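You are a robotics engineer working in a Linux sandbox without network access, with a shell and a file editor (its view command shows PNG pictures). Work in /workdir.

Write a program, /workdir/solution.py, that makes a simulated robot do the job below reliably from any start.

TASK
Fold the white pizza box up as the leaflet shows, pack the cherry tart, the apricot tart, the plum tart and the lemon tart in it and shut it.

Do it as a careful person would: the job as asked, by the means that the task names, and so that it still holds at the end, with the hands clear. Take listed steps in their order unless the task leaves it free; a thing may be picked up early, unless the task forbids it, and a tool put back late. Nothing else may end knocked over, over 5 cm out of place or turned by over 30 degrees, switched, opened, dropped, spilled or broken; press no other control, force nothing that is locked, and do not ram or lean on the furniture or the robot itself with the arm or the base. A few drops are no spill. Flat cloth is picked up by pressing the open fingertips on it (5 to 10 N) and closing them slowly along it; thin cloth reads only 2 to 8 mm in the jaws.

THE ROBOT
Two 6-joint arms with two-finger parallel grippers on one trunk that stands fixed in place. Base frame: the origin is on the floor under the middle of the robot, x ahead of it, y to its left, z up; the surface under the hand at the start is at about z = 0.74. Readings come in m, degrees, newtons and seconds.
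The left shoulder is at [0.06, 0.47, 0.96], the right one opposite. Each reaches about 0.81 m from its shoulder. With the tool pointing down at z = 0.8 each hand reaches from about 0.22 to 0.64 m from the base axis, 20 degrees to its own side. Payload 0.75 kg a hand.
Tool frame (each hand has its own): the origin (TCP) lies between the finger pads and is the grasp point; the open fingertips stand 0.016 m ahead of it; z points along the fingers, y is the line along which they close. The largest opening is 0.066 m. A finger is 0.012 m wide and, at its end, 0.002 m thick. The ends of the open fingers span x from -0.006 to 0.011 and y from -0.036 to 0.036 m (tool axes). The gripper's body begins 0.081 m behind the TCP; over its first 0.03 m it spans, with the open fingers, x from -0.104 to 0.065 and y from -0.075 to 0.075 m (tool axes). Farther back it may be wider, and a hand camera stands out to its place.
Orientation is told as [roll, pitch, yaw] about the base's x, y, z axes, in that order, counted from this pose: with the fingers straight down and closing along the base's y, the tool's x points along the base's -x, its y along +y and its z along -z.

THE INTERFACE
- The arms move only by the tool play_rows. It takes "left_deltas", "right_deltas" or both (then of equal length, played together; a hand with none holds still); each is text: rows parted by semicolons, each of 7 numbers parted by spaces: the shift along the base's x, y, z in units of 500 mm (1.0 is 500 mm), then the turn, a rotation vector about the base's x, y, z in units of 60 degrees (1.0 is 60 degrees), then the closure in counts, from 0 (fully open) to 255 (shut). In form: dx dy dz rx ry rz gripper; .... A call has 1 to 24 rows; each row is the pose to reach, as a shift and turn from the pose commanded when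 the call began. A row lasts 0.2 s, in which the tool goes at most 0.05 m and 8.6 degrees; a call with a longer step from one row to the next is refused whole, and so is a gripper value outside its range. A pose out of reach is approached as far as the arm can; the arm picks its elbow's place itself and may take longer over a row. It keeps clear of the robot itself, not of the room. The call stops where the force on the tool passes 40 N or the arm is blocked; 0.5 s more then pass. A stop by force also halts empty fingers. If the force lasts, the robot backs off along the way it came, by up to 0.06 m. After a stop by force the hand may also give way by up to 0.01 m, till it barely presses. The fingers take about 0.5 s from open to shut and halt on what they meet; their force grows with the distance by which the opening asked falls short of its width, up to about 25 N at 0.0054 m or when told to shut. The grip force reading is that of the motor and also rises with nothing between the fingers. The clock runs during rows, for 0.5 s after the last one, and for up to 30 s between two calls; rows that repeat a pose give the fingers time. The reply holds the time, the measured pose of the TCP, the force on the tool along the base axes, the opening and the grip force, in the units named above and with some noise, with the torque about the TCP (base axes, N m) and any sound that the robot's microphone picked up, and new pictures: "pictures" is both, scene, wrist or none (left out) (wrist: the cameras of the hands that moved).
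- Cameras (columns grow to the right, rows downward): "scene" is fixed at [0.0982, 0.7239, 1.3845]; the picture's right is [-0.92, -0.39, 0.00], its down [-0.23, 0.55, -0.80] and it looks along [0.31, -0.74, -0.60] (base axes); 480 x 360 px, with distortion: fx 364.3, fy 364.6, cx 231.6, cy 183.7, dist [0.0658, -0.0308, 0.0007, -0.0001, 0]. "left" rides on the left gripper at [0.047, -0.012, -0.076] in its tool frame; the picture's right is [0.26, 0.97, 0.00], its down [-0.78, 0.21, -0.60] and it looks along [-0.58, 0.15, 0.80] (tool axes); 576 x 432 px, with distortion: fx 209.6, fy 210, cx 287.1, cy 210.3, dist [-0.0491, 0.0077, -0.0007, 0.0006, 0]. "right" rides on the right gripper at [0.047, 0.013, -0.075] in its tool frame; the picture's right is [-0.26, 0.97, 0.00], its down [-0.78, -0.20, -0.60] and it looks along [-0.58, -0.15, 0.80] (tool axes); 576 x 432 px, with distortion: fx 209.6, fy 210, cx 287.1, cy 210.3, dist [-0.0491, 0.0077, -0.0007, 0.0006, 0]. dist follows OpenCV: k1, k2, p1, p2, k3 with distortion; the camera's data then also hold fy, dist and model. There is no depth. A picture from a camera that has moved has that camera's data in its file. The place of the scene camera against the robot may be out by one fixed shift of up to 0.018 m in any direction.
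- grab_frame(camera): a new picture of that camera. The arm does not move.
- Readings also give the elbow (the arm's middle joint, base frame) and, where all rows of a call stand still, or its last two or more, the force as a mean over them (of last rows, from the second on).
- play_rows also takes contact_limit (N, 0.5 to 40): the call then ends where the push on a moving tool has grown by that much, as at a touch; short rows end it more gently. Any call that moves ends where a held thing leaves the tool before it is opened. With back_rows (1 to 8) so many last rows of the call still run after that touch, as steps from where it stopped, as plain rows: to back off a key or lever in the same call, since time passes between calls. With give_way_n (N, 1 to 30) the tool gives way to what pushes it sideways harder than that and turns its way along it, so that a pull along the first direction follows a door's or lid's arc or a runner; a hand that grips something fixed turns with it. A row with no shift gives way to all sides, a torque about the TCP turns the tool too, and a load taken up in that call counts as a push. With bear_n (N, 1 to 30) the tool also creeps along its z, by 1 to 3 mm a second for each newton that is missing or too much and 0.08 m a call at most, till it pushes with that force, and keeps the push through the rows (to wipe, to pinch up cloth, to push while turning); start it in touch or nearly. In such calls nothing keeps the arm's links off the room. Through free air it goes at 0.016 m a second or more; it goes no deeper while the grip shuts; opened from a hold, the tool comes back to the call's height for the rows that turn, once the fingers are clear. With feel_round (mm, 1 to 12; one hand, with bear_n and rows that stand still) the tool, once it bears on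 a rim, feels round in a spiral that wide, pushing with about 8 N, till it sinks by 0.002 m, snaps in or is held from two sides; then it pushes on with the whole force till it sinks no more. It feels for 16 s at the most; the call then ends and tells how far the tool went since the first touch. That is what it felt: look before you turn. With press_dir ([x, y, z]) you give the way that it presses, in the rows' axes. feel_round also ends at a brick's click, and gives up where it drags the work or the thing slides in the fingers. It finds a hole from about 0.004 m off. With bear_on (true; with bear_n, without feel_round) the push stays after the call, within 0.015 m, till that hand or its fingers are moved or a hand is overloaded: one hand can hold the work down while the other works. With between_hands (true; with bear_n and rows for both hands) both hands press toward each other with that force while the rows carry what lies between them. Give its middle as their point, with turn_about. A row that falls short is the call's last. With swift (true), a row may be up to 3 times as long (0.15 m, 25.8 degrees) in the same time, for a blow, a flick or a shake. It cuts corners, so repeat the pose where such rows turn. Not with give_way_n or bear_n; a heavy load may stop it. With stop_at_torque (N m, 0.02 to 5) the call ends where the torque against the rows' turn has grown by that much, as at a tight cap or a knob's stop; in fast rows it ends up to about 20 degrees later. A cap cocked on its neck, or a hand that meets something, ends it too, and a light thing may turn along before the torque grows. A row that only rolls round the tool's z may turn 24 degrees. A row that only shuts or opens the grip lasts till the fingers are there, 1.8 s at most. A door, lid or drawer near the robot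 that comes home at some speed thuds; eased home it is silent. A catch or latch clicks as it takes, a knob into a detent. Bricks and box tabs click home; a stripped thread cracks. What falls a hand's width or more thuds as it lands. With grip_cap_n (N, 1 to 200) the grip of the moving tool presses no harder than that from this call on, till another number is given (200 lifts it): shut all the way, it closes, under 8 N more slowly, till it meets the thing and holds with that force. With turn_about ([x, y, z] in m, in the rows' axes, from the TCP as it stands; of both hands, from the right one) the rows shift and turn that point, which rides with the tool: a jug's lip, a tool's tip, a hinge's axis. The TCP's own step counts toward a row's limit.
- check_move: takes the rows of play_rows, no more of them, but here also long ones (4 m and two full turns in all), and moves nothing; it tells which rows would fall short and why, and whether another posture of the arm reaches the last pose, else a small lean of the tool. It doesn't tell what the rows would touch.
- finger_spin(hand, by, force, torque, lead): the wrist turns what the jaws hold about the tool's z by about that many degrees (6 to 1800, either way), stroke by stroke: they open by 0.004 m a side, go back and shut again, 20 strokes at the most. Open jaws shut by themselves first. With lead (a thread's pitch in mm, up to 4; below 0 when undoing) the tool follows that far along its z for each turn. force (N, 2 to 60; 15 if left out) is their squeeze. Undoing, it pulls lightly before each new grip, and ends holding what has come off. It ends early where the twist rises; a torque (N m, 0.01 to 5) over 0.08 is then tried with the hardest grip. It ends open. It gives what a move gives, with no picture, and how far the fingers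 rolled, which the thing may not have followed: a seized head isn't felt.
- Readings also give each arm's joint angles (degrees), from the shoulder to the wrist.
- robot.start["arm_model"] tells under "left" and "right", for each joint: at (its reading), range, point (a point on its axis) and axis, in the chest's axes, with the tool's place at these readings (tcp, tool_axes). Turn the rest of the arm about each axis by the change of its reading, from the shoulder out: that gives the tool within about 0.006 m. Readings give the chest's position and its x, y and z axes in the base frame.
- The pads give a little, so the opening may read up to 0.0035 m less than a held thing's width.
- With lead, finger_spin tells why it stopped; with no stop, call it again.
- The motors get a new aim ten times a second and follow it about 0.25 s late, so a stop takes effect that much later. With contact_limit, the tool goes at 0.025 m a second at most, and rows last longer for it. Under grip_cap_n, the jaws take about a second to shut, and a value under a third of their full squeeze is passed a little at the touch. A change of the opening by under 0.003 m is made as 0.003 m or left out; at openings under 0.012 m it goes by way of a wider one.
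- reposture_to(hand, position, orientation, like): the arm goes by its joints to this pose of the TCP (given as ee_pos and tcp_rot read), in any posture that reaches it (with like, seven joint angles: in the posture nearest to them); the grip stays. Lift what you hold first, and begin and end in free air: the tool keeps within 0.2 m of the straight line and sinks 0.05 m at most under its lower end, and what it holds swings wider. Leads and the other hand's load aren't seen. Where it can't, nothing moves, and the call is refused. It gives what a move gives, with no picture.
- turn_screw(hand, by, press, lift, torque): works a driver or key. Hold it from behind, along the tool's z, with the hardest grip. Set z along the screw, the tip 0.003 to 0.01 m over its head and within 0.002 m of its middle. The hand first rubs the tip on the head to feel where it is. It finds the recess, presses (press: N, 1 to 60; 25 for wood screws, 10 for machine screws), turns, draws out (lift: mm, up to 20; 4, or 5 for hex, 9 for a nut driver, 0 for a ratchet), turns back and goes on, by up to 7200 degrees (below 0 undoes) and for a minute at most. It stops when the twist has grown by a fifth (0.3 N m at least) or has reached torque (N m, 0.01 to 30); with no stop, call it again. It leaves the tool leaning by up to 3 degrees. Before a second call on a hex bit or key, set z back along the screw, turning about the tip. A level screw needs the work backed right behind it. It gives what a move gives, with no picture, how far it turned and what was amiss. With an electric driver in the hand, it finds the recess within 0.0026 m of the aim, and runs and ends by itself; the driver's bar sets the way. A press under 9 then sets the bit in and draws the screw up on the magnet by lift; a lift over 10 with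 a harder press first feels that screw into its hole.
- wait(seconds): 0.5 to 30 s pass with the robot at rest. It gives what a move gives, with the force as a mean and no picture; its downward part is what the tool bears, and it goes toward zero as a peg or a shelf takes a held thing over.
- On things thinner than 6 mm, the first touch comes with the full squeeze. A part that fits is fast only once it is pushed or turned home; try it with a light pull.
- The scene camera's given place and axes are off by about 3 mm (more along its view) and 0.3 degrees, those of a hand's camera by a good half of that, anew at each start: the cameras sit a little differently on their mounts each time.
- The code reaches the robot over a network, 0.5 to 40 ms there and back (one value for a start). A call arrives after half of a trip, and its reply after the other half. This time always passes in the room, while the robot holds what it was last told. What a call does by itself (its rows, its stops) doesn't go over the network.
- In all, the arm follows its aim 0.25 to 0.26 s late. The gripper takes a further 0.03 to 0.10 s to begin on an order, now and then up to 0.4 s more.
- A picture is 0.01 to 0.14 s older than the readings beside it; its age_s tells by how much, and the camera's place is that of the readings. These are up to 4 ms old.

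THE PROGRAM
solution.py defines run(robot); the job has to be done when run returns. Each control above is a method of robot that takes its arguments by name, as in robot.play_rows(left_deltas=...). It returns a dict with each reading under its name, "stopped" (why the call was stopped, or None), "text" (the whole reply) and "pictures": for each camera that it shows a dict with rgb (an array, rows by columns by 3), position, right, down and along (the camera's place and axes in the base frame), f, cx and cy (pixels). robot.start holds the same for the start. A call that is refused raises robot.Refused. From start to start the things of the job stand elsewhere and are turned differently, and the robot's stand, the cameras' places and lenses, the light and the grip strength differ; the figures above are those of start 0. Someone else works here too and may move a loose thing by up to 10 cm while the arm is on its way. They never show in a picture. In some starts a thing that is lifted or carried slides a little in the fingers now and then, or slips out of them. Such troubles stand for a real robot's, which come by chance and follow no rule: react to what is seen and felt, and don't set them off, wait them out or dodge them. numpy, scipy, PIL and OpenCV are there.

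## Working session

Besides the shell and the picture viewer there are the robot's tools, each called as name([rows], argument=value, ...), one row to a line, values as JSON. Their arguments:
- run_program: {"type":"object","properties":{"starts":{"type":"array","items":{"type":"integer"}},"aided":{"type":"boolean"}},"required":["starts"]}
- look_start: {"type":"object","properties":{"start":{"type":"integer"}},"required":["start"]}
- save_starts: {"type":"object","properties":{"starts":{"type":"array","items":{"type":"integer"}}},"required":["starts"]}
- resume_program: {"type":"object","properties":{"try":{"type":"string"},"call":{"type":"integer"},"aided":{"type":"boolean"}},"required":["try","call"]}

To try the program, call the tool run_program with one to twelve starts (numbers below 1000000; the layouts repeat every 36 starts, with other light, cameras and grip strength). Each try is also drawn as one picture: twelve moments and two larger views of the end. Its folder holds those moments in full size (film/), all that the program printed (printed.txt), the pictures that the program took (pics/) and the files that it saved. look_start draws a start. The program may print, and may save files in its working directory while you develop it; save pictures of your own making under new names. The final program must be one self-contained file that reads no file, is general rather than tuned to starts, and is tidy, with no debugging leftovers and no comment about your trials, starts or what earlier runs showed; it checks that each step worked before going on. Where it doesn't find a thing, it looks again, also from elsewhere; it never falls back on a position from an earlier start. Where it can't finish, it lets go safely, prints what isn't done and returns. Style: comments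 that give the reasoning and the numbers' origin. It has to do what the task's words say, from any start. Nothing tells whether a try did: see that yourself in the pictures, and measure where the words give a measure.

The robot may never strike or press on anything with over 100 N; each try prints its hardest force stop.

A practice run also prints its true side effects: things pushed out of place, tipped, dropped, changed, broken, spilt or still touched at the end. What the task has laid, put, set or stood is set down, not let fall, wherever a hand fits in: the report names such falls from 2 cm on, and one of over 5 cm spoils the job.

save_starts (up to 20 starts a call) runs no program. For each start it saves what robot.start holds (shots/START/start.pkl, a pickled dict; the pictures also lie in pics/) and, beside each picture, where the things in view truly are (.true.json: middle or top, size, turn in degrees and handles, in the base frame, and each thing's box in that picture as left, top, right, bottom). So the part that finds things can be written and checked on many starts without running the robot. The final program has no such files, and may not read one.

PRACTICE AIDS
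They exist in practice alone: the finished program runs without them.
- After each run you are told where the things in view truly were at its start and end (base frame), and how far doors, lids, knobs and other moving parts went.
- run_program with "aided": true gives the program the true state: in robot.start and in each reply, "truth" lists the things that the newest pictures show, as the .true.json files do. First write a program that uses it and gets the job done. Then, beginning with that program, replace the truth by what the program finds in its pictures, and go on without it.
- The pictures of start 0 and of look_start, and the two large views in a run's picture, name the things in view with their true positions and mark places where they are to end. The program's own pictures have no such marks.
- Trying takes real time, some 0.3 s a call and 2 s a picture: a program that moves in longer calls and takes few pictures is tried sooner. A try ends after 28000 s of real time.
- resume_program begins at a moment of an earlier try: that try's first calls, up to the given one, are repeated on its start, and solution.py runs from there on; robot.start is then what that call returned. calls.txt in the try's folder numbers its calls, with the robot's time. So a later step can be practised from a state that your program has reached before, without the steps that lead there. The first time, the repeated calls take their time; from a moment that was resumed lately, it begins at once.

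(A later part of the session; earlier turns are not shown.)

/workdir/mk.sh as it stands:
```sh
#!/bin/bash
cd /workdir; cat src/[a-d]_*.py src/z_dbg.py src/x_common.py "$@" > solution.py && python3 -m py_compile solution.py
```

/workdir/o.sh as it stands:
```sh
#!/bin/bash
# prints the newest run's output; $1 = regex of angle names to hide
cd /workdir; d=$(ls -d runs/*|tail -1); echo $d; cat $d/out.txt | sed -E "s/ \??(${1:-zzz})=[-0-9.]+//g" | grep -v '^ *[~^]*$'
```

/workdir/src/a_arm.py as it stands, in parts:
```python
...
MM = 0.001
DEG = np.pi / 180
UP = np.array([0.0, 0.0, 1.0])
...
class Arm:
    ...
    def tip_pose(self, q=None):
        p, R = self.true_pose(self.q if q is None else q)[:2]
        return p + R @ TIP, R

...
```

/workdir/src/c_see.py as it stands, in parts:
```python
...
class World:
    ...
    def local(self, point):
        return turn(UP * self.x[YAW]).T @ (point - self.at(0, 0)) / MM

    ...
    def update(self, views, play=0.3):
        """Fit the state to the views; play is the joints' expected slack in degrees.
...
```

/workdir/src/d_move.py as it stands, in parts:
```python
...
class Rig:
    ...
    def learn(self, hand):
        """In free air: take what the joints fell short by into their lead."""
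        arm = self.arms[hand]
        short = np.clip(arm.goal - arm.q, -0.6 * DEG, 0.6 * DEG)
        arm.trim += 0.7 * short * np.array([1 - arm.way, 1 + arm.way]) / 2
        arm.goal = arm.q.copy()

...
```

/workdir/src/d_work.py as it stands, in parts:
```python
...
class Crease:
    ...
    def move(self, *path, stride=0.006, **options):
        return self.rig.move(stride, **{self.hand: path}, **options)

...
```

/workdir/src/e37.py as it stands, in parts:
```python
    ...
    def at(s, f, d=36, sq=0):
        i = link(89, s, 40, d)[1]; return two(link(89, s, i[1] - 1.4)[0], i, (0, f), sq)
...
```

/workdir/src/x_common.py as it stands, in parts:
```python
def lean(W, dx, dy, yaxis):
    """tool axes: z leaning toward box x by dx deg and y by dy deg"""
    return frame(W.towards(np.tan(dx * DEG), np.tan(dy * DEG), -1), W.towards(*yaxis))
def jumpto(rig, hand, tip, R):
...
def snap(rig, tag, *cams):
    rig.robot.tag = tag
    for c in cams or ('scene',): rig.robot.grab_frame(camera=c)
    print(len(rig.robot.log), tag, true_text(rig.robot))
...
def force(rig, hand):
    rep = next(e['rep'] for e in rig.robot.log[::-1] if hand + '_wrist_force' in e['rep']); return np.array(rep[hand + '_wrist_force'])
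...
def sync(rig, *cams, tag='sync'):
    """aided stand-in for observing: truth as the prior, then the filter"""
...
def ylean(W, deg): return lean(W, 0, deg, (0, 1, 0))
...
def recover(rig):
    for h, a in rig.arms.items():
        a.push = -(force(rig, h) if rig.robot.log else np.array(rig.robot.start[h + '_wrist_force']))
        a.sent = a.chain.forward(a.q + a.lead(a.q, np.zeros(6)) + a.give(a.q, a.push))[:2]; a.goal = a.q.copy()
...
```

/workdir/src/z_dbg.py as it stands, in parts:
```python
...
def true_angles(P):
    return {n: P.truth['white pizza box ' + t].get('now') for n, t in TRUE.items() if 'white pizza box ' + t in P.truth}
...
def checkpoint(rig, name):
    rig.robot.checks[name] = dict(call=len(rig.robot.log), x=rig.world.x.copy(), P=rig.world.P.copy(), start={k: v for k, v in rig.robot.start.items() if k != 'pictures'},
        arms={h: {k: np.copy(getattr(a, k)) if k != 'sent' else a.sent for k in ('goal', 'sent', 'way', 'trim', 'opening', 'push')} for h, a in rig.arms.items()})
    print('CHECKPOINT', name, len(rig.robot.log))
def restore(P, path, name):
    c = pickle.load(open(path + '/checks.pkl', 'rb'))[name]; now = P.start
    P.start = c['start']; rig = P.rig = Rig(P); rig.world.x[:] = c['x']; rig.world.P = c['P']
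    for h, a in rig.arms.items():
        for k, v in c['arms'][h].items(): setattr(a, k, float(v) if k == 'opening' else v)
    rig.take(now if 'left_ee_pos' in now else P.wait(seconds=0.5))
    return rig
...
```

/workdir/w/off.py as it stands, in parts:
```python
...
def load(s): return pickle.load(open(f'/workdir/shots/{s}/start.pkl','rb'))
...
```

View /workdir/w/a.png

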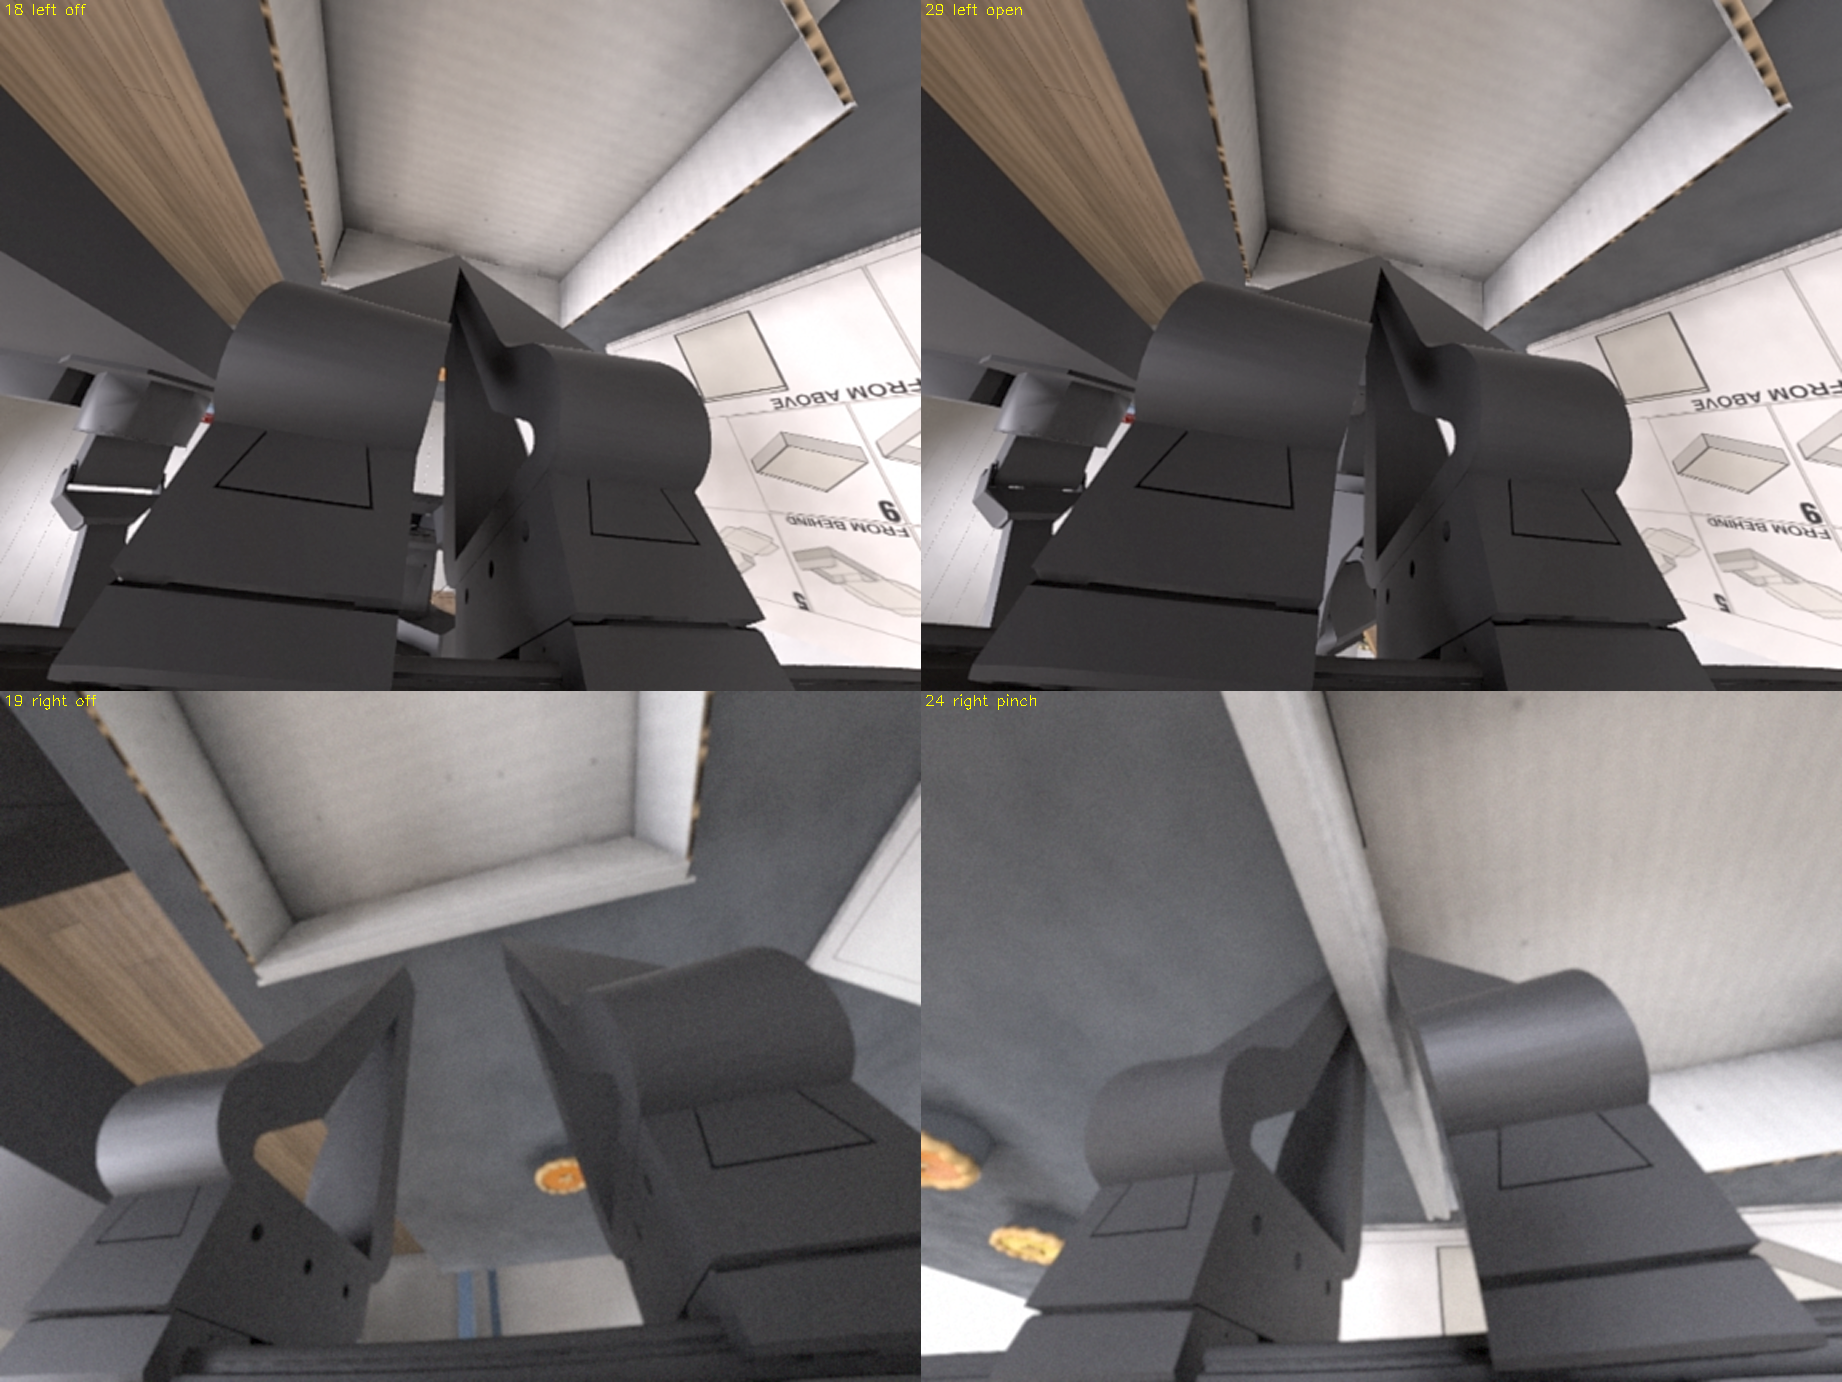

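```bash
cd /workdir; python3 - <<'E'
import pickle,glob,re,collections
keys=collections.Counter(); pre=collections.Counter()
for d in sorted(glob.glob('runs/0[4-6]*')):
    try: L=pickle.load(open(d+'/log.pkl','rb'))['log']
    except Exception as e: continue
    for i,e in enumerate(L):
        r=e['rep']; keys.update(r.keys())
        for line in r.get('text','').split('\n'):
            p=re.sub(r'[-0-9.]+','#',line)[:70]
            pre[p]+=1
            if re.search('click|thud|micro|crack|snap',line,re.I): print(d,i+1,line[:200])
print(list(keys))
for k,v in pre.most_common(): print(v,k)
E
ls runs/061_start8; tail -5 runs/061_start8/calls.txt | cut -c1-200; cat runs/061_start8/printed.txt | head
```

```text
['stopped', 'text', 'time', 'left_ee_pos', 'left_tcp_rot', 'left_wrist_force', 'left_moment', 'left_width', 'left_finger_force', 'left_joint angles', 'left_elbow', 'right_ee_pos', 'right_tcp_rot', 'right_wrist_force', 'right_moment', 'right_width', 'right_finger_force', 'right_joint angles', 'right_elbow', "right joints allow a turn about the tool's z of", 'chest position', 'chest axes', 'truth', 'pictures', 'taken', "left joints allow a turn about the tool's z of", 'stops so far', 'stopped in row 8 (right hand)', 'stopped in row 3 (right hand)', 'stopped in row 7 (right hand)', 'stopped in row 9 (right hand)', 'stopped in row 6 (right hand)', 'stopped in row 5 (right hand)', 'stopped in row 2 (right hand)', 'left_mean force', 'right_mean force', 'stopped in row 4 (right hand)']
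259 taken
246 time: #
246 left_ee_pos: [#, #, #]
246 left_tcp_rot: [#, #, #]
246 left_wrist_force: [#, #, #]
246 left_moment: [#, #, #]
246 left_width: #
246 left_finger_force: #
246 left_joint angles: [#, #, #, #, #, #, #]
246 left_elbow: [#, #, #]
246 right_ee_pos: [#, #, #]
246 right_tcp_rot: [#, #, #]
246 right_wrist_force: [#, #, #]
246 right_moment: [#, #, #]
246 right_width: #
246 right_finger_force: #
246 right_joint angles: [#, #, #, #, #, #, #]
246 right_elbow: [#, #, #]
246 chest position: [#, #, #]
246 chest axes: [[#, #, #], [#, #, #], [#, #, #]]
188 right joints allow a turn about the tool's z of: [#, #]
124 left joints allow a turn about the tool's z of: [#, #]
62 stops so far: #, the hardest at # N
20 left_mean force: [#, #, #]
20 right_mean force: [#, #, #]
16 stopped in row # (right hand): the force on the tool passed its limit 
3 stopped in row # (right hand): the held thing left the tool; the comma
calls.txt
checks.pkl
film
film.png
log.pkl
out.txt
pics
printed.txt
solution.py
300 342.3 s grab_frame
301 342.3 s grab_frame
302 344.6 s play_rows
303 344.6 s grab_frame
304 344.6 s grab_frame
```

```bash
cd /workdir; python3 - <<'E'
import re,glob,numpy as np,json
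for d in ['047','049','051','053','054','058']:
    f=glob.glob(f'runs/{d}_*/out.txt')[0]
    for line in open(f):
        m=re.search(r'(\d+ \S+) box.*front=([-\d.]+) \??top=([-\d.]+) \??inner=([-\d.]+).*side\+=([-\d.]+).*side-=([-\d.]+)',line)
        if not m: continue
        a,b,c,s1,s2=map(float,m.groups()[1:]); S=a+b+c
        if S<235: continue
        r=np.radians
        y=-96.6-48*np.cos(r(a))-6.8*np.cos(r(a+b)); z=48*np.sin(r(a))+6.8*np.sin(r(a+b)); l=r(270-S)
        L=(z-1.4-1.4*abs(np.sin(l)))/np.cos(l)
        print(d,m.group(1),a,b,c,'sides',s1,s2,'Lmax %.2f'%L,'footy %.1f'%(y+49*np.sin(l)))
acc={}
for s in range(36):
    T={}
    for f in glob.glob(f'shots/{s}/pics/*.true.json'):
        d=json.load(open(f))
        for t in (d if isinstance(d,list) else d.get('things',d)): T[t['name']]=t
    if 'white pizza box' not in T: continue
    b=np.array(T['white pizza box']['centre'])
    for n,t in T.items():
        if 'pivot' in t:
            acc.setdefault(n,[]).append([np.linalg.norm(np.subtract(t[k],t['pivot'])[:2]) if k!='handles' else np.linalg.norm(np.subtract(t[k][0],t['pivot'])[:2]) if k in t else 0 for k in ('centre','handles')]+[np.linalg.norm((np.array(t['pivot'])-b)[:2])])
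for n,v in acc.items(): print(n,len(v),np.round(np.mean(v,0)*1e3,2))
E
```

```text
047 23 s170 90.5 35.2 124.9 sides 88.7 86.9 Lmax 54.76 footy -75.9
047 26 s180 90.6 52.8 122.4 sides 88.8 87.5 Lmax 50.69 footy -87.0
047 29 pinch 90.6 57.9 121.4 sides 88.9 87.7 Lmax 50.15 footy -90.2
047 32 open 89.5 42.2 115.7 sides 86.9 86.9 Lmax 55.39 footy -73.7
049 3 t0 90.5 59.4 120.0 sides 88.9 87.8 Lmax 50.01 footy -90.2
049 5 t8 90.5 60.2 119.2 sides 88.9 87.9 Lmax 49.92 footy -90.2
049 7 t16 90.5 60.4 119.0 sides 88.9 87.9 Lmax 49.90 footy -90.2
049 9 t24 90.5 60.5 119.0 sides 88.9 87.9 Lmax 49.89 footy -90.2
049 11 t30 90.5 60.6 118.9 sides 88.9 87.9 Lmax 49.88 footy -90.2
049 13 open 88.7 45.9 109.6 sides 87.7 87.6 Lmax 56.45 footy -71.6
051 3 t0 90.5 59.8 119.6 sides 88.9 87.8 Lmax 49.96 footy -90.2
051 6 near 90.5 60.7 118.8 sides 88.9 88.0 Lmax 49.87 footy -90.2
051 8 near 90.5 60.8 118.7 sides 88.9 88.3 Lmax 49.86 footy -90.2
051 10 near 90.5 60.9 118.6 sides 88.9 89.9 Lmax 49.85 footy -90.2
051 12 t8 90.5 61.1 118.4 sides 88.9 90.3 Lmax 49.83 footy -90.2
051 14 t16 90.5 61.4 118.1 sides 88.9 90.4 Lmax 49.80 footy -90.2
051 16 t24 90.5 61.5 118.1 sides 88.9 90.5 Lmax 49.79 footy -90.3
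051 18 cap12 90.5 61.5 118.0 sides 88.9 90.7 Lmax 49.79 footy -90.2
051 20 cap8 90.5 61.5 118.0 sides 88.9 91.2 Lmax 49.79 footy -90.2
051 22 cap6 90.5 61.5 118.0 sides 88.9 91.9 Lmax 49.79 footy -90.2
051 24 cap4 90.5 61.5 118.0 sides 88.9 91.9 Lmax 49.79 footy -90.2
051 26 cap3 90.5 61.5 118.0 sides 88.9 91.9 Lmax 49.79 footy -90.2
051 28 cap2 90.5 61.5 118.1 sides 88.9 91.9 Lmax 49.79 footy -90.3
053 3 t0 90.5 59.2 120.2 sides 88.9 87.8 Lmax 50.03 footy -90.2
053 8 press 90.5 59.8 119.7 sides 88.9 87.9 Lmax 49.97 footy -90.3
053 10 press 90.5 59.8 119.6 sides 88.9 87.9 Lmax 49.96 footy -90.2
053 12 press 90.5 60.3 119.1 sides 88.9 88.0 Lmax 49.91 footy -90.2
053 14 press 90.5 62.1 117.5 sides 88.9 88.0 Lmax 49.73 footy -90.2
053 15 press 90.5 62.1 117.5 sides 88.9 88.0 Lmax 49.73 footy -90.2
053 17 open 90.6 65.7 108.7 sides 88.8 88.2 Lmax 49.40 footy -85.6
053 19 open 90.5 67.2 102.9 sides 88.6 88.2 Lmax 49.62 footy -81.9
053 21 ease 90.1 67.1 103.0 sides 88.2 88.2 Lmax 49.72 footy -81.9
053 23 ease 90.4 66.5 104.1 sides 88.2 88.2 Lmax 49.66 footy -82.3
053 25 ease 90.4 65.8 105.0 sides 88.2 88.2 Lmax 49.71 footy -82.5
053 27 ease 89.9 64.3 105.1 sides 88.1 88.1 Lmax 50.17 footy -81.5
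054 2 open 90.5 68.0 111.9 sides 88.9 88.3 Lmax 49.08 footy -90.2
054 4 harder 90.5 68.4 111.6 sides 88.8 88.3 Lmax 49.04 footy -90.3
054 6 cap6 90.5 68.7 111.2 sides 88.7 88.3 Lmax 49.00 footy -90.2
054 8 cap8 90.5 68.8 111.2 sides 88.7 88.3 Lmax 48.99 footy -90.2
054 10 cap10 90.5 69.0 111.0 sides 88.7 88.3 Lmax 48.97 footy -90.2
054 12 cap12 90.5 69.3 110.7 sides 88.7 88.3 Lmax 48.94 footy -90.2
054 14 cap14 90.5 69.3 110.7 sides 88.7 88.3 Lmax 48.94 footy -90.2
054 16 cap17 90.5 69.3 110.7 sides 88.7 88.3 Lmax 48.94 footy -90.2
054 18 cap20 90.5 69.5 110.6 sides 88.7 88.3 Lmax 48.91 footy -90.3
054 20 cap25 90.4 69.6 110.4 sides 88.7 88.3 Lmax 48.92 footy -90.2
054 22 open 90.5 70.3 108.4 sides 88.4 88.4 Lmax 48.82 footy -89.1
054 24 ease 89.7 63.2 108.7 sides 88.0 88.0 Lmax 50.03 footy -83.6
058 15 s160 89.0 96.6 61.9 sides 90.0 90.0 Lmax 49.13 footy -71.9
058 18 s168 88.6 82.9 82.6 sides 89.3 89.3 Lmax 49.09 footy -77.6
058 21 pinch 89.9 72.3 108.0 sides 88.5 88.4 Lmax 48.67 footy -90.4
058 24 open 89.7 69.7 108.5 sides 88.3 88.3 Lmax 48.97 footy -88.7
white pizza box right back ear 19 [ 27.2   47.93 148.87]
white pizza box back wall 36 [24.18  0.   96.59]
white pizza box left front ear 32 [ 29.14  52.94 148.96]
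white pizza box left side 27 [24.19  0.   91.46]
white pizza box right lid wing 19 [ 19.06  34.9  251.84]
white pizza box lid 33 [ 91.58   0.   144.6 ]
white pizza box right side 15 [24.21  0.   91.55]
white pizza box front wall 33 [24.2   0.   96.59]
white pizza box wall top 33 [  3.73   0.   144.57]
white pizza box inner wall 27 [ 23.61  39.35 151.44]
white pizza box right front ear 12 [ 29.28  52.32 149.06]
white pizza box left back ear 27 [ 26.98  48.76 149.03]
white pizza box left lid wing 31 [ 19.08  34.94 251.84]
white pizza box lid flap 16 [ 19.79  31.97 327.45]
```

```bash
cd /workdir
cat > src/e41.py <<'E'
def foot(P):
    A = true_angles(P); a, b, c = (A[n] * DEG for n in ('front', 'top', 'inner')); l = 1.5 * np.pi - a - b - c
    y = -96.6 - 48 * np.cos(a) - 6.8 * np.cos(a + b); z = 48 * np.sin(a) + 6.8 * np.sin(a + b)
    return 'foot y%.2f L%.2f' % (y + 49 * np.sin(l), (z - 1.4 - 1.4 * abs(np.sin(l))) / np.cos(l))
def experiment(P):
    rig = restore(P, '/workdir/runs/061_start8', 'open'); W = rig.world
    def go(tag, stride=.004, cams=('left',), **kw):
        try: rig.move(stride, **kw)
        except Halted as e: print('HALT', e); recover(rig)
        print(force(rig, 'right'), 'w%.1f' % (rig.arms['right'].width / MM), P.log[-1]['rep']['right_finger_force'], end=' ')
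        snap(rig, tag, *cams); print('    ', foot(P))
    sync(rig, 'left', 'right')
    R = ylean(W, 0); p = W.at(0, -92.5, 14)
    go('low', right=[(p, R, .024)])
    for cap in (3, 5, 7, 9, 11, 13, 15, 18, 22, 18, 13, 9, 6, 4, 3):
        go(f'cap{cap}', right=[(p, R, 0)] * 6, grip_cap_n=cap)
    checkpoint(rig, 'end')
E
./mk.sh src/e41.py
```

```text
(no output)
```

resume_program(try="061_start8", call=304, aided=true)

```text
start 8: the program ran to its end; ended at 379 s after 34 calls; force stops 0; side effects: tart box front is still touched; tart box inner is still touched; picture: runs/062_start8/film.png
truly, at the start (base frame, m): white pizza box middle [0.41, -0.125, 0.741], turned -2.0 degrees; cherry tart middle [0.361, 0.388, 0.751], turned -47.0 degrees; white pizza box inside top [0.41, -0.123, 0.743], turned -2.0 degrees; apricot tart middle [0.45, -0.415, 0.751], turned 57.0 degrees; plum tart middle [0.538, 0.393, 0.751], turned 169.0 degrees; lemon tart middle [0.56, -0.455, 0.751], turned -56.0 degrees; white pizza box inner wall middle [0.403, -0.3, 0.741], turned to 0.0 degrees (shut 90.0, open 0.0); white pizza box wall top middle [0.404, -0.273, 0.741], turned to -0.0 degrees (shut 90.0, open 0.0); white pizza box front wall middle [0.405, -0.246, 0.741], turned to -0.0 degrees (shut 90.0, open 0.0); white pizza box right front ear middle [0.52, -0.252, 0.741], turned to -0.0 degrees (shut 90.0, open 0.0); white pizza box left front ear middle [0.289, -0.243, 0.741], turned to -0.0 degrees (shut 90.0, open 0.0); white pizza box left back ear middle [0.299, -0.001, 0.741], turned to 0.0 degrees (shut 90.0, open 0.0); white pizza box left lid wing middle [0.313, 0.118, 0.741], turned to 0.0 degrees (shut 90.0, open 0.0); white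 pizza box back wall middle [0.414, -0.004, 0.741], turned to -0.0 degrees (shut 90.0, open 0.0); white pizza box lid middle [0.418, 0.111, 0.741], turned to 0.0 degrees (shut 90.0, open 0.0); white pizza box right side middle [0.525, -0.129, 0.741], turned to 0.0 degrees (shut 90.0, open 0.0)
truly, at the end (base frame, m): white pizza box middle [0.416, -0.054, 0.742], turned 0.0 degrees; cherry tart middle [0.361, 0.388, 0.751], turned -47.0 degrees; white pizza box inside top [0.416, -0.052, 0.744], turned 0.0 degrees; apricot tart middle [0.451, -0.415, 0.751], turned 57.0 degrees; plum tart middle [0.538, 0.393, 0.751], turned 169.0 degrees; lemon tart middle [0.56, -0.455, 0.751], turned -56.0 degrees; white pizza box inner wall middle [0.416, -0.144, 0.769], turned to 106.5 degrees (shut 90.0, open 0.0); white pizza box front wall middle [0.416, -0.15, 0.767], turned to 89.8 degrees (shut 90.0, open 0.0); white pizza box wall top middle [0.416, -0.147, 0.791], turned to 73.7 degrees (shut 90.0, open 0.0); white pizza box right front ear middle [0.478, -0.147, 0.766], turned to 89.6 degrees (shut 90.0, open 0.0); white pizza box left front ear middle [0.354, -0.147, 0.766], turned to 89.6 degrees (shut 90.0, open 0.0); white pizza box left back ear middle [0.351, 0.047, 0.766], turned to 74.6 degrees (shut 90.0, open 0.0); white pizza box left side middle [0.324, -0.054, 0.766], turned to 90.4 degrees (shut 90.0, open 0.0); white pizza box right side middle [0.507, -0.054, 0.766], turned to 90.4 degrees (shut 90.0, open 0.0); white pizza box right back ear middle [0.482, 0.047, 0.766], turned to 72.9 degrees (shut 90.0, open 0.0); white pizza box back wall middle [0.416, 0.067, 0.742], turned to -0.0 degrees (shut 90.0, open 0.0)
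truly, parts that move: white pizza box inner wall turns from 90 (shut) to 0 (open) degrees: 0 at the start, 0 to 110.1 on the way, 106.5 at the end; white pizza box wall top turns from 90 (shut) to 0 (open) degrees: -0 at the start, -0 to 73.7 on the way, 73.7 at the end; white pizza box front wall turns from 90 (shut) to 0 (open) degrees: -0 at the start, -0 to 90 on the way, 89.8 at the end; white pizza box right front ear turns from 90 (shut) to 0 (open) degrees: -0 at the start, -0 to 89.6 on the way, 89.6 at the end; white pizza box left front ear turns from 90 (shut) to 0 (open) degrees: -0 at the start, -0 to 89.6 on the way, 89.6 at the end; white pizza box left back ear turns from 90 (shut) to 0 (open) degrees: 0 at the start, 0 to 74.8 on the way, 74.6 at the end; white pizza box left lid wing turns from 90 (shut) to 0 (open) degrees: 0 at the start, 0 to 0.2 on the way, 0.2 at the end; white pizza box back wall turns from 90 (shut) to 0 (open) degrees: -0 at the start, -0.4 to -0 on the way, -0 at the end
```

```bash
cd /workdir; ./o.sh 'flap|wing.|be.|fe.|back|lid'
```

```text
runs/062_start8
2 sync q0.92 off [-0.3  5.4] yaw-0.0 box(415.0 -56.0 742.0 y0.0 t0.0) front=89.7 top=69.9 inner=108.2 side+=91.0 side-=91.0
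[-7.5 -7.8 -0.3] w24.2 0.1 4 low box(415.0 -56.0 742.0 y0.0 t0.0) front=89.7 top=69.9 inner=108.2 side+=91.0 side-=91.0
     foot y-88.60 L48.95
[5.7 5.5 0.4] w8.4 18.7 6 cap3 box(415.0 -54.0 742.0 y0.0 t0.0) front=90.0 top=70.5 inner=109.6 side+=90.9 side-=90.9
     foot y-90.28 L48.87
[4.9 4.7 0. ] w8.4 18.4 8 cap5 box(415.0 -54.0 742.0 y0.0 t0.0) front=90.0 top=70.5 inner=109.6 side+=90.9 side-=90.9
     foot y-90.28 L48.87
[ 4.4  4.  -0.2] w8.4 18.4 10 cap7 box(415.0 -54.0 742.0 y0.0 t0.0) front=90.0 top=70.6 inner=109.5 side+=90.9 side-=90.8
     foot y-90.27 L48.86
[ 4.1  3.9 -0.6] w8.4 18.9 12 cap9 box(415.0 -54.0 742.0 y0.0 t0.0) front=90.0 top=70.7 inner=109.4 side+=90.8 side-=90.8
     foot y-90.27 L48.85
[3.1 4.  0.9] w8.4 18.9 14 cap11 box(415.0 -54.0 742.0 y0.0 t0.0) front=90.0 top=70.7 inner=109.4 side+=90.8 side-=90.8
     foot y-90.27 L48.85
[ 2.2  2.6 -0.4] w8.4 19.2 16 cap13 box(415.0 -54.0 742.0 y0.0 t0.0) front=90.0 top=70.8 inner=109.3 side+=90.8 side-=90.8
     foot y-90.26 L48.83
[ 1.4  3.2 -0.2] w8.4 18.7 18 cap15 box(415.0 -54.0 742.0 y0.0 t0.0) front=90.0 top=70.8 inner=109.3 side+=90.8 side-=90.7
     foot y-90.26 L48.83
[ 1.7  2.1 -0.1] w8.4 18.3 20 cap18 box(415.0 -54.0 742.0 y0.0 t0.0) front=90.0 top=70.9 inner=109.2 side+=90.7 side-=90.7
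     foot y-90.26 L48.82
[-5.3 -5.5  0.4] w8.4 18.5 22 cap22 box(415.0 -54.0 742.0 y0.0 t0.0) front=89.9 top=71.0 inner=109.2 side+=90.7 side-=90.7
     foot y-90.34 L48.82
[-4.5 -3.7  0.2] w8.4 18.0 24 cap18 box(415.0 -54.0 742.0 y0.0 t0.0) front=89.9 top=71.0 inner=109.2 side+=90.7 side-=90.7
     foot y-90.34 L48.82
[-2.9 -2.9 -0.2] w8.7 13.0 26 cap13 box(415.0 -54.0 742.0 y0.0 t0.0) front=89.9 top=71.0 inner=109.1 side+=90.7 side-=90.6
     foot y-90.26 L48.83
[-2.9 -2.5  1.1] w8.7 10.2 28 cap9 box(415.0 -54.0 742.0 y0.0 t0.0) front=89.9 top=71.0 inner=109.1 side+=90.6 side-=90.6
     foot y-90.26 L48.83
[-1.9 -2.8 -0.1] w9.0 6.9 30 cap6 box(416.0 -54.0 742.0 y0.0 t0.0) front=89.9 top=71.1 inner=109.0 side+=90.6 side-=90.6
     foot y-90.25 L48.81
[-3.  -2.1  0.4] w9.0 3.7 32 cap4 box(416.0 -54.0 742.0 y0.0 t0.0) front=89.8 top=73.2 inner=106.9 side+=90.4 side-=90.4
     foot y-90.18 L48.59
[-2.9 -1.   0.3] w9.0 3.8 34 cap3 box(416.0 -54.0 742.0 y0.0 t0.0) front=89.8 top=73.7 inner=106.5 side+=90.4 side-=90.4
     foot y-90.25 L48.53
CHECKPOINT end 34
```

```bash
cd /workdir; cat >> src/x_common.py <<'E'
def foot(P):
    A = true_angles(P); a, b, c = (A[n] * DEG for n in ('front', 'top', 'inner')); l = 1.5 * np.pi - a - b - c
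    y = -96.6 - 48 * np.cos(a) - 6.8 * np.cos(a + b); z = 48 * np.sin(a) + 6.8 * np.sin(a + b)
    return 'foot y%.2f L%.2f' % (y + 49 * np.sin(l), (z - 1.4 - 1.4 * abs(np.sin(l))) / np.cos(l))
E
cat > src/e42.py <<'E'
def experiment(P):
    rig = restore(P, '/workdir/runs/062_start8', 'end'); W = rig.world
    def go(tag, stride=.004, cams=('left',), **kw):
        try: rig.move(stride, **kw)
        except Halted as e: print('HALT', e); recover(rig)
        print(force(rig, 'right'), 'w%.1f' % (rig.arms['right'].width / MM), P.log[-1]['rep']['right_finger_force'], end=' ')
        snap(rig, tag, *cams); print('    ', foot(P))
    R = ylean(W, 0); p = W.at(0, -92.5, 14)
    go('down', right=[(p, R, 0, -UP * 8)] * 4)
    go('open', right=[(p, R, 0, -UP * 8)] + [(p, R, .024)] * 3, grip_cap_n=200)
    go('up', .02, right=[(p + UP * .08, R, .024)])
    R = lean(W, 0, 0, (1, 0, 0))
    jumpto(rig, 'right', W.at(0, -93, 100), R); sync(rig, 'right', 'left')
    rig.move(.02, right=[(W.at(0, -93, 66), R, .03)]); rig.learn('right')
    for z, f in ((58, 0), (56, 6), (55, 12), (54, 18), (54, 24)):
        go(f'press{f}', right=[(W.at(0, -93, z), R, .03, -UP * f)], cams=('left',))
    go('off', .01, right=[(W.at(0, -93, 55), R, .03), (W.at(0, -93, 90), R, .03)])
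    checkpoint(rig, 'off')
E
./mk.sh src/e42.py
```

```text
(no output)
```

resume_program(try="062_start8", call=338, aided=true)

```text
start 8: the program ran to its end; ended at 398 s after 22 calls; force stops 0; side effects: none; picture: runs/063_start8/film.png
truly, at the start (base frame, m): white pizza box middle [0.41, -0.125, 0.741], turned -2.0 degrees; cherry tart middle [0.361, 0.388, 0.751], turned -47.0 degrees; white pizza box inside top [0.41, -0.123, 0.743], turned -2.0 degrees; apricot tart middle [0.45, -0.415, 0.751], turned 57.0 degrees; plum tart middle [0.538, 0.393, 0.751], turned 169.0 degrees; lemon tart middle [0.56, -0.455, 0.751], turned -56.0 degrees; white pizza box inner wall middle [0.403, -0.3, 0.741], turned to 0.0 degrees (shut 90.0, open 0.0); white pizza box wall top middle [0.404, -0.273, 0.741], turned to -0.0 degrees (shut 90.0, open 0.0); white pizza box front wall middle [0.405, -0.246, 0.741], turned to -0.0 degrees (shut 90.0, open 0.0); white pizza box right front ear middle [0.52, -0.252, 0.741], turned to -0.0 degrees (shut 90.0, open 0.0); white pizza box left front ear middle [0.289, -0.243, 0.741], turned to -0.0 degrees (shut 90.0, open 0.0); white pizza box left back ear middle [0.299, -0.001, 0.741], turned to 0.0 degrees (shut 90.0, open 0.0); white pizza box left lid wing middle [0.313, 0.118, 0.741], turned to 0.0 degrees (shut 90.0, open 0.0); white pizza box back wall middle [0.414, -0.004, 0.741], turned to -0.0 degrees (shut 90.0, open 0.0); white pizza box lid middle [0.418, 0.111, 0.741], turned to 0.0 degrees (shut 90.0, open 0.0); white pizza box right side middle [0.525, -0.129, 0.741], turned to 0.0 degrees (shut 90.0, open 0.0)
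truly, at the end (base frame, m): white pizza box middle [0.414, -0.056, 0.741], turned 0.0 degrees; cherry tart middle [0.361, 0.388, 0.751], turned -47.0 degrees; white pizza box inside top [0.414, -0.054, 0.743], turned 0.0 degrees; apricot tart middle [0.451, -0.415, 0.751], turned 57.0 degrees; plum tart middle [0.538, 0.393, 0.751], turned 169.0 degrees; lemon tart middle [0.56, -0.455, 0.751], turned -56.0 degrees; white pizza box wall top middle [0.414, -0.149, 0.789], turned to 93.0 degrees (shut 90.0, open 0.0); white pizza box front wall middle [0.414, -0.153, 0.766], turned to 89.4 degrees (shut 90.0, open 0.0); white pizza box inner wall middle [0.414, -0.146, 0.766], turned to 86.1 degrees (shut 90.0, open 0.0); white pizza box left front ear middle [0.351, -0.149, 0.766], turned to 89.6 degrees (shut 90.0, open 0.0); white pizza box left back ear middle [0.349, 0.045, 0.765], turned to 74.6 degrees (shut 90.0, open 0.0); white pizza box left side middle [0.323, -0.055, 0.766], turned to 90.0 degrees (shut 90.0, open 0.0); white pizza box right back ear middle [0.48, 0.045, 0.765], turned to 72.9 degrees (shut 90.0, open 0.0); white pizza box back wall middle [0.415, 0.065, 0.742], turned to 0.0 degrees (shut 90.0, open 0.0); white pizza box right side middle [0.506, -0.056, 0.766], turned to 89.9 degrees (shut 90.0, open 0.0); white pizza box lid middle [0.416, 0.18, 0.742], turned to -0.0 degrees (shut 90.0, open 0.0)
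truly, parts that move: white pizza box inner wall turns from 90 (shut) to 0 (open) degrees: 0 at the start, 0 to 109.6 on the way, 86.1 at the end; white pizza box wall top turns from 90 (shut) to 0 (open) degrees: -0 at the start, -0 to 93 on the way, 93 at the end; white pizza box front wall turns from 90 (shut) to 0 (open) degrees: -0 at the start, -0 to 90 on the way, 89.4 at the end; white pizza box right front ear turns from 90 (shut) to 0 (open) degrees: -0 at the start, -0 to 89.6 on the way, 89.6 at the end; white pizza box left front ear turns from 90 (shut) to 0 (open) degrees: -0 at the start, -0 to 89.6 on the way, 89.6 at the end; white pizza box left back ear turns from 90 (shut) to 0 (open) degrees: 0 at the start, 0 to 74.7 on the way, 74.6 at the end; white pizza box left lid wing turns from 90 (shut) to 0 (open) degrees: 0 at the start, 0 to 0 on the way, 0 at the end; white pizza box back wall turns from 90 (shut) to 0 (open) degrees: -0 at the start, -1.7 to -0 on the way, 0 at the end
```

```bash
cd /workdir; ./o.sh 'flap|wing.|be.|fe.|back|lid'
```

```text
runs/063_start8
1 TEXT heard: click, click
[5.4 5.7 2.1] w9.0 3.9 2 down box(414.0 -56.0 741.0 y0.0 t0.0) front=89.6 top=81.3 inner=99.1 side+=89.9 side-=90.0
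     foot y-90.22 L47.67
[ 1.6  0.7 -2.5] w24.5 0.0 4 open box(414.0 -56.0 742.0 y0.0 t0.0) front=89.5 top=81.2 inner=97.8 side+=89.9 side-=90.0
     foot y-89.03 L47.68
[-3.9 -4.4 -0.9] w24.5 0.1 6 up box(414.0 -56.0 742.0 y0.0 t0.0) front=89.5 top=81.2 inner=97.8 side+=89.9 side-=90.0
     foot y-89.03 L47.68
9 sync q0.54 off [0.4 7.7] yaw-0.2 box(414.0 -56.0 742.0 y0.0 t0.0) front=89.5 top=81.2 inner=97.8 side+=89.9 side-=90.0
[-6.7 -6.1 -1.2] w30.4 0.1 12 press0 box(414.0 -56.0 742.0 y0.0 t0.0) front=89.5 top=81.2 inner=97.8 side+=89.9 side-=90.0
     foot y-89.03 L47.68
[1.7 1.5 3.2] w30.7 0.6 14 press6 box(414.0 -56.0 742.0 y0.0 t0.0) front=89.5 top=83.3 inner=95.7 side+=89.9 side-=90.0
     foot y-88.99 L47.43
[-4.2 -5.2  6.5] w30.1 0.0 16 press12 box(414.0 -56.0 742.0 y0.0 t0.0) front=89.4 top=90.4 inner=88.7 side+=89.9 side-=90.0
     foot y-89.02 L46.60
[-4.2 -3.  14.1] w30.4 0.1 18 press18 box(414.0 -56.0 742.0 y0.0 t1.0) front=89.4 top=92.0 inner=87.2 side+=89.9 side-=90.0
     foot y-89.11 L46.41
[-5.8 -7.  20.1] w30.4 0.2 20 press24 box(414.0 -56.0 744.0 y0.0 t1.0) front=89.4 top=93.0 inner=86.2 side+=89.9 side-=90.0
     foot y-89.11 L46.29
[ 2.3  1.8 -2. ] w30.4 0.1 22 off box(414.0 -56.0 741.0 y0.0 t0.0) front=89.4 top=93.0 inner=86.1 side+=89.9 side-=90.0
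     foot y-89.03 L46.29
CHECKPOINT off 22
```

```bash
cd /workdir
cat > src/e43.py <<'E'
def experiment(P):
    rig = restore(P, '/workdir/runs/058_start8', 'pinched'); W = rig.world
    def go(tag, stride=.004, cams=('left',), **kw):
        try: rig.move(stride, **kw)
        except Halted as e: print('HALT', e); recover(rig)
        print(W.local(rig.arms['right'].tip_pose()[0]), force(rig, 'right'), 'w%.1f' % (rig.arms['right'].width / MM), P.log[-1]['rep']['right_finger_force'], end=' ')
        snap(rig, tag, *cams); print('    ', foot(P))
    p, R = rig.arms['right'].tip_pose()
    for cap, dz in ((13, 0), (7, 0), (5, 0), (4, 0), (4, 2), (4, 4), (4, 6), (3, 8)):
        go(f'cap{cap} {dz}', right=[(p - UP * dz * MM, R, 0, -UP * (3 if dz else 0))] * 3, grip_cap_n=cap)
E
./mk.sh src/e43.py
```

```text
(no output)
```

resume_program(try="058_start8", call=229, aided=true)

```text
start 8: the program ran to its end; ended at 302 s after 16 calls; force stops 0; side effects: tart box is still touched; tart box front is still touched; tart box inner is still touched; picture: runs/064_start8/film.png
truly, at the start (base frame, m): white pizza box middle [0.41, -0.125, 0.741], turned -2.0 degrees; cherry tart middle [0.361, 0.388, 0.751], turned -47.0 degrees; white pizza box inside top [0.41, -0.123, 0.743], turned -2.0 degrees; apricot tart middle [0.45, -0.415, 0.751], turned 57.0 degrees; plum tart middle [0.538, 0.393, 0.751], turned 169.0 degrees; lemon tart middle [0.56, -0.455, 0.751], turned -56.0 degrees; white pizza box inner wall middle [0.403, -0.3, 0.741], turned to 0.0 degrees (shut 90.0, open 0.0); white pizza box wall top middle [0.404, -0.273, 0.741], turned to -0.0 degrees (shut 90.0, open 0.0); white pizza box front wall middle [0.405, -0.246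, 0.741], turned to -0.0 degrees (shut 90.0, open 0.0); white pizza box right front ear middle [0.52, -0.252, 0.741], turned to -0.0 degrees (shut 90.0, open 0.0); white pizza box left front ear middle [0.289, -0.243, 0.741], turned to -0.0 degrees (shut 90.0, open 0.0); white pizza box left back ear middle [0.299, -0.001, 0.741], turned to 0.0 degrees (shut 90.0, open 0.0); white pizza box left lid wing middle [0.313, 0.118, 0.741], turned to 0.0 degrees (shut 90.0, open 0.0); white pizza box back wall middle [0.414, -0.004, 0.741], turned to -0.0 degrees (shut 90.0, open 0.0); white pizza box lid middle [0.418, 0.111, 0.741], turned to 0.0 degrees (shut 90.0, open 0.0); white pizza box right side middle [0.525, -0.129, 0.741], turned to 0.0 degrees (shut 90.0, open 0.0)
truly, at the end (base frame, m): white pizza box middle [0.413, -0.054, 0.741], turned 1.0 degrees; cherry tart middle [0.361, 0.388, 0.751], turned -47.0 degrees; white pizza box inside top [0.413, -0.053, 0.743], turned 1.0 degrees; apricot tart middle [0.451, -0.415, 0.751], turned 57.0 degrees; plum tart middle [0.538, 0.393, 0.751], turned 169.0 degrees; lemon tart middle [0.56, -0.455, 0.751], turned -56.0 degrees; white pizza box front wall middle [0.415, -0.151, 0.766], turned to 89.6 degrees (shut 90.0, open 0.0); white pizza box inner wall middle [0.415, -0.145, 0.767], turned to 100.0 degrees (shut 90.0, open 0.0); white pizza box wall top middle [0.415, -0.148, 0.79], turned to 80.5 degrees (shut 90.0, open 0.0); white pizza box back wall middle [0.41, 0.066, 0.741], turned to 0.1 degrees (shut 90.0, open 0.0); white pizza box left back ear middle [0.344, 0.044, 0.766], turned to 74.8 degrees (shut 90.0, open 0.0); white pizza box left side middle [0.321, -0.057, 0.766], turned to 88.7 degrees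 (shut 90.0, open 0.0); white pizza box right back ear middle [0.476, 0.048, 0.766], turned to 73.1 degrees (shut 90.0, open 0.0); white pizza box right side middle [0.505, -0.052, 0.766], turned to 88.7 degrees (shut 90.0, open 0.0); white pizza box lid middle [0.407, 0.182, 0.742], turned to -0.1 degrees (shut 90.0, open 0.0); white pizza box left lid wing middle [0.301, 0.182, 0.742], turned to 0.2 degrees (shut 90.0, open 0.0)
truly, parts that move: white pizza box inner wall turns from 90 (shut) to 0 (open) degrees: 0 at the start, 0 to 108 on the way, 100 at the end; white pizza box wall top turns from 90 (shut) to 0 (open) degrees: -0 at the start, -0 to 80.5 on the way, 80.5 at the end; white pizza box front wall turns from 90 (shut) to 0 (open) degrees: -0 at the start, -0 to 89.9 on the way, 89.6 at the end; white pizza box right front ear turns from 90 (shut) to 0 (open) degrees: -0 at the start, -0 to 89.6 on the way, 89.6 at the end; white pizza box left front ear turns from 90 (shut) to 0 (open) degrees: -0 at the start, -0 to -0 on the way, -0 at the end; white pizza box left back ear turns from 90 (shut) to 0 (open) degrees: 0 at the start, 0 to 74.8 on the way, 74.8 at the end; white pizza box left lid wing turns from 90 (shut) to 0 (open) degrees: 0 at the start, 0 to 0.2 on the way, 0.2 at the end; white pizza box back wall turns from 90 (shut) to 0 (open) degrees: -0 at the start, -0 to 0.3 on the way, 0.1 at the end
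```

```bash
cd /workdir; ./o.sh 'flap|wing.|be.|fe.|back|lid'
```

```text
runs/064_start8
[  8.6 -92.5   7.6] [ -1.3  -0.1 -11. ] w8.7 13.7 2 cap13 0 box(412.0 -54.0 742.0 y1.0 t0.0) front=89.9 top=72.3 inner=107.9 side+=88.4 side-=88.4
     foot y-90.29 L48.68
[  8.9 -92.4   7.9] [ -1.4   0.8 -10.9] w9.0 7.2 4 cap7 0 box(412.0 -54.0 742.0 y1.0 t0.0) front=89.9 top=72.4 inner=107.8 side+=88.4 side-=88.4
     foot y-90.29 L48.66
[  9.1 -92.5   8.2] [ -0.4   0.3 -11.1] w9.0 7.7 6 cap5 0 box(412.0 -54.0 742.0 y1.0 t0.0) front=89.9 top=72.4 inner=107.8 side+=88.4 side-=88.4
     foot y-90.29 L48.66
[  9.4 -92.6   8.6] [ -3.   -0.9 -10. ] w9.3 4.1 8 cap4 0 box(412.0 -54.0 742.0 y1.0 t0.0) front=89.8 top=72.8 inner=107.4 side+=88.4 side-=88.4
     foot y-90.28 L48.63
9 TEXT heard: click, click
[  9.3 -92.8   7. ] [ 3.9  5.1 -6.7] w9.3 3.8 10 cap4 2 box(412.0 -54.0 741.0 y1.0 t0.0) front=89.6 top=80.4 inner=100.0 side+=88.7 side-=88.7
     foot y-90.24 L47.78
[  9.4 -92.8   7. ] [-5.6 -4.1 -5.3] w9.3 3.6 12 cap4 4 box(413.0 -54.0 741.0 y1.0 t0.0) front=89.6 top=80.4 inner=100.0 side+=88.7 side-=88.7
     foot y-90.24 L47.78
[  9.5 -92.7   7. ] [-9.8 -9.1 -3.1] w9.3 4.4 14 cap4 6 box(413.0 -54.0 741.0 y1.0 t0.0) front=89.6 top=80.5 inner=100.0 side+=88.7 side-=88.7
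     foot y-90.32 L47.77
[ 10.  -92.5   6.8] [-15.8 -12.6  -0.7] w9.3 3.7 16 cap3 8 box(413.0 -54.0 741.0 y1.0 t0.0) front=89.6 top=80.5 inner=100.0 side+=88.7 side-=88.7
     foot y-90.32 L47.77
```

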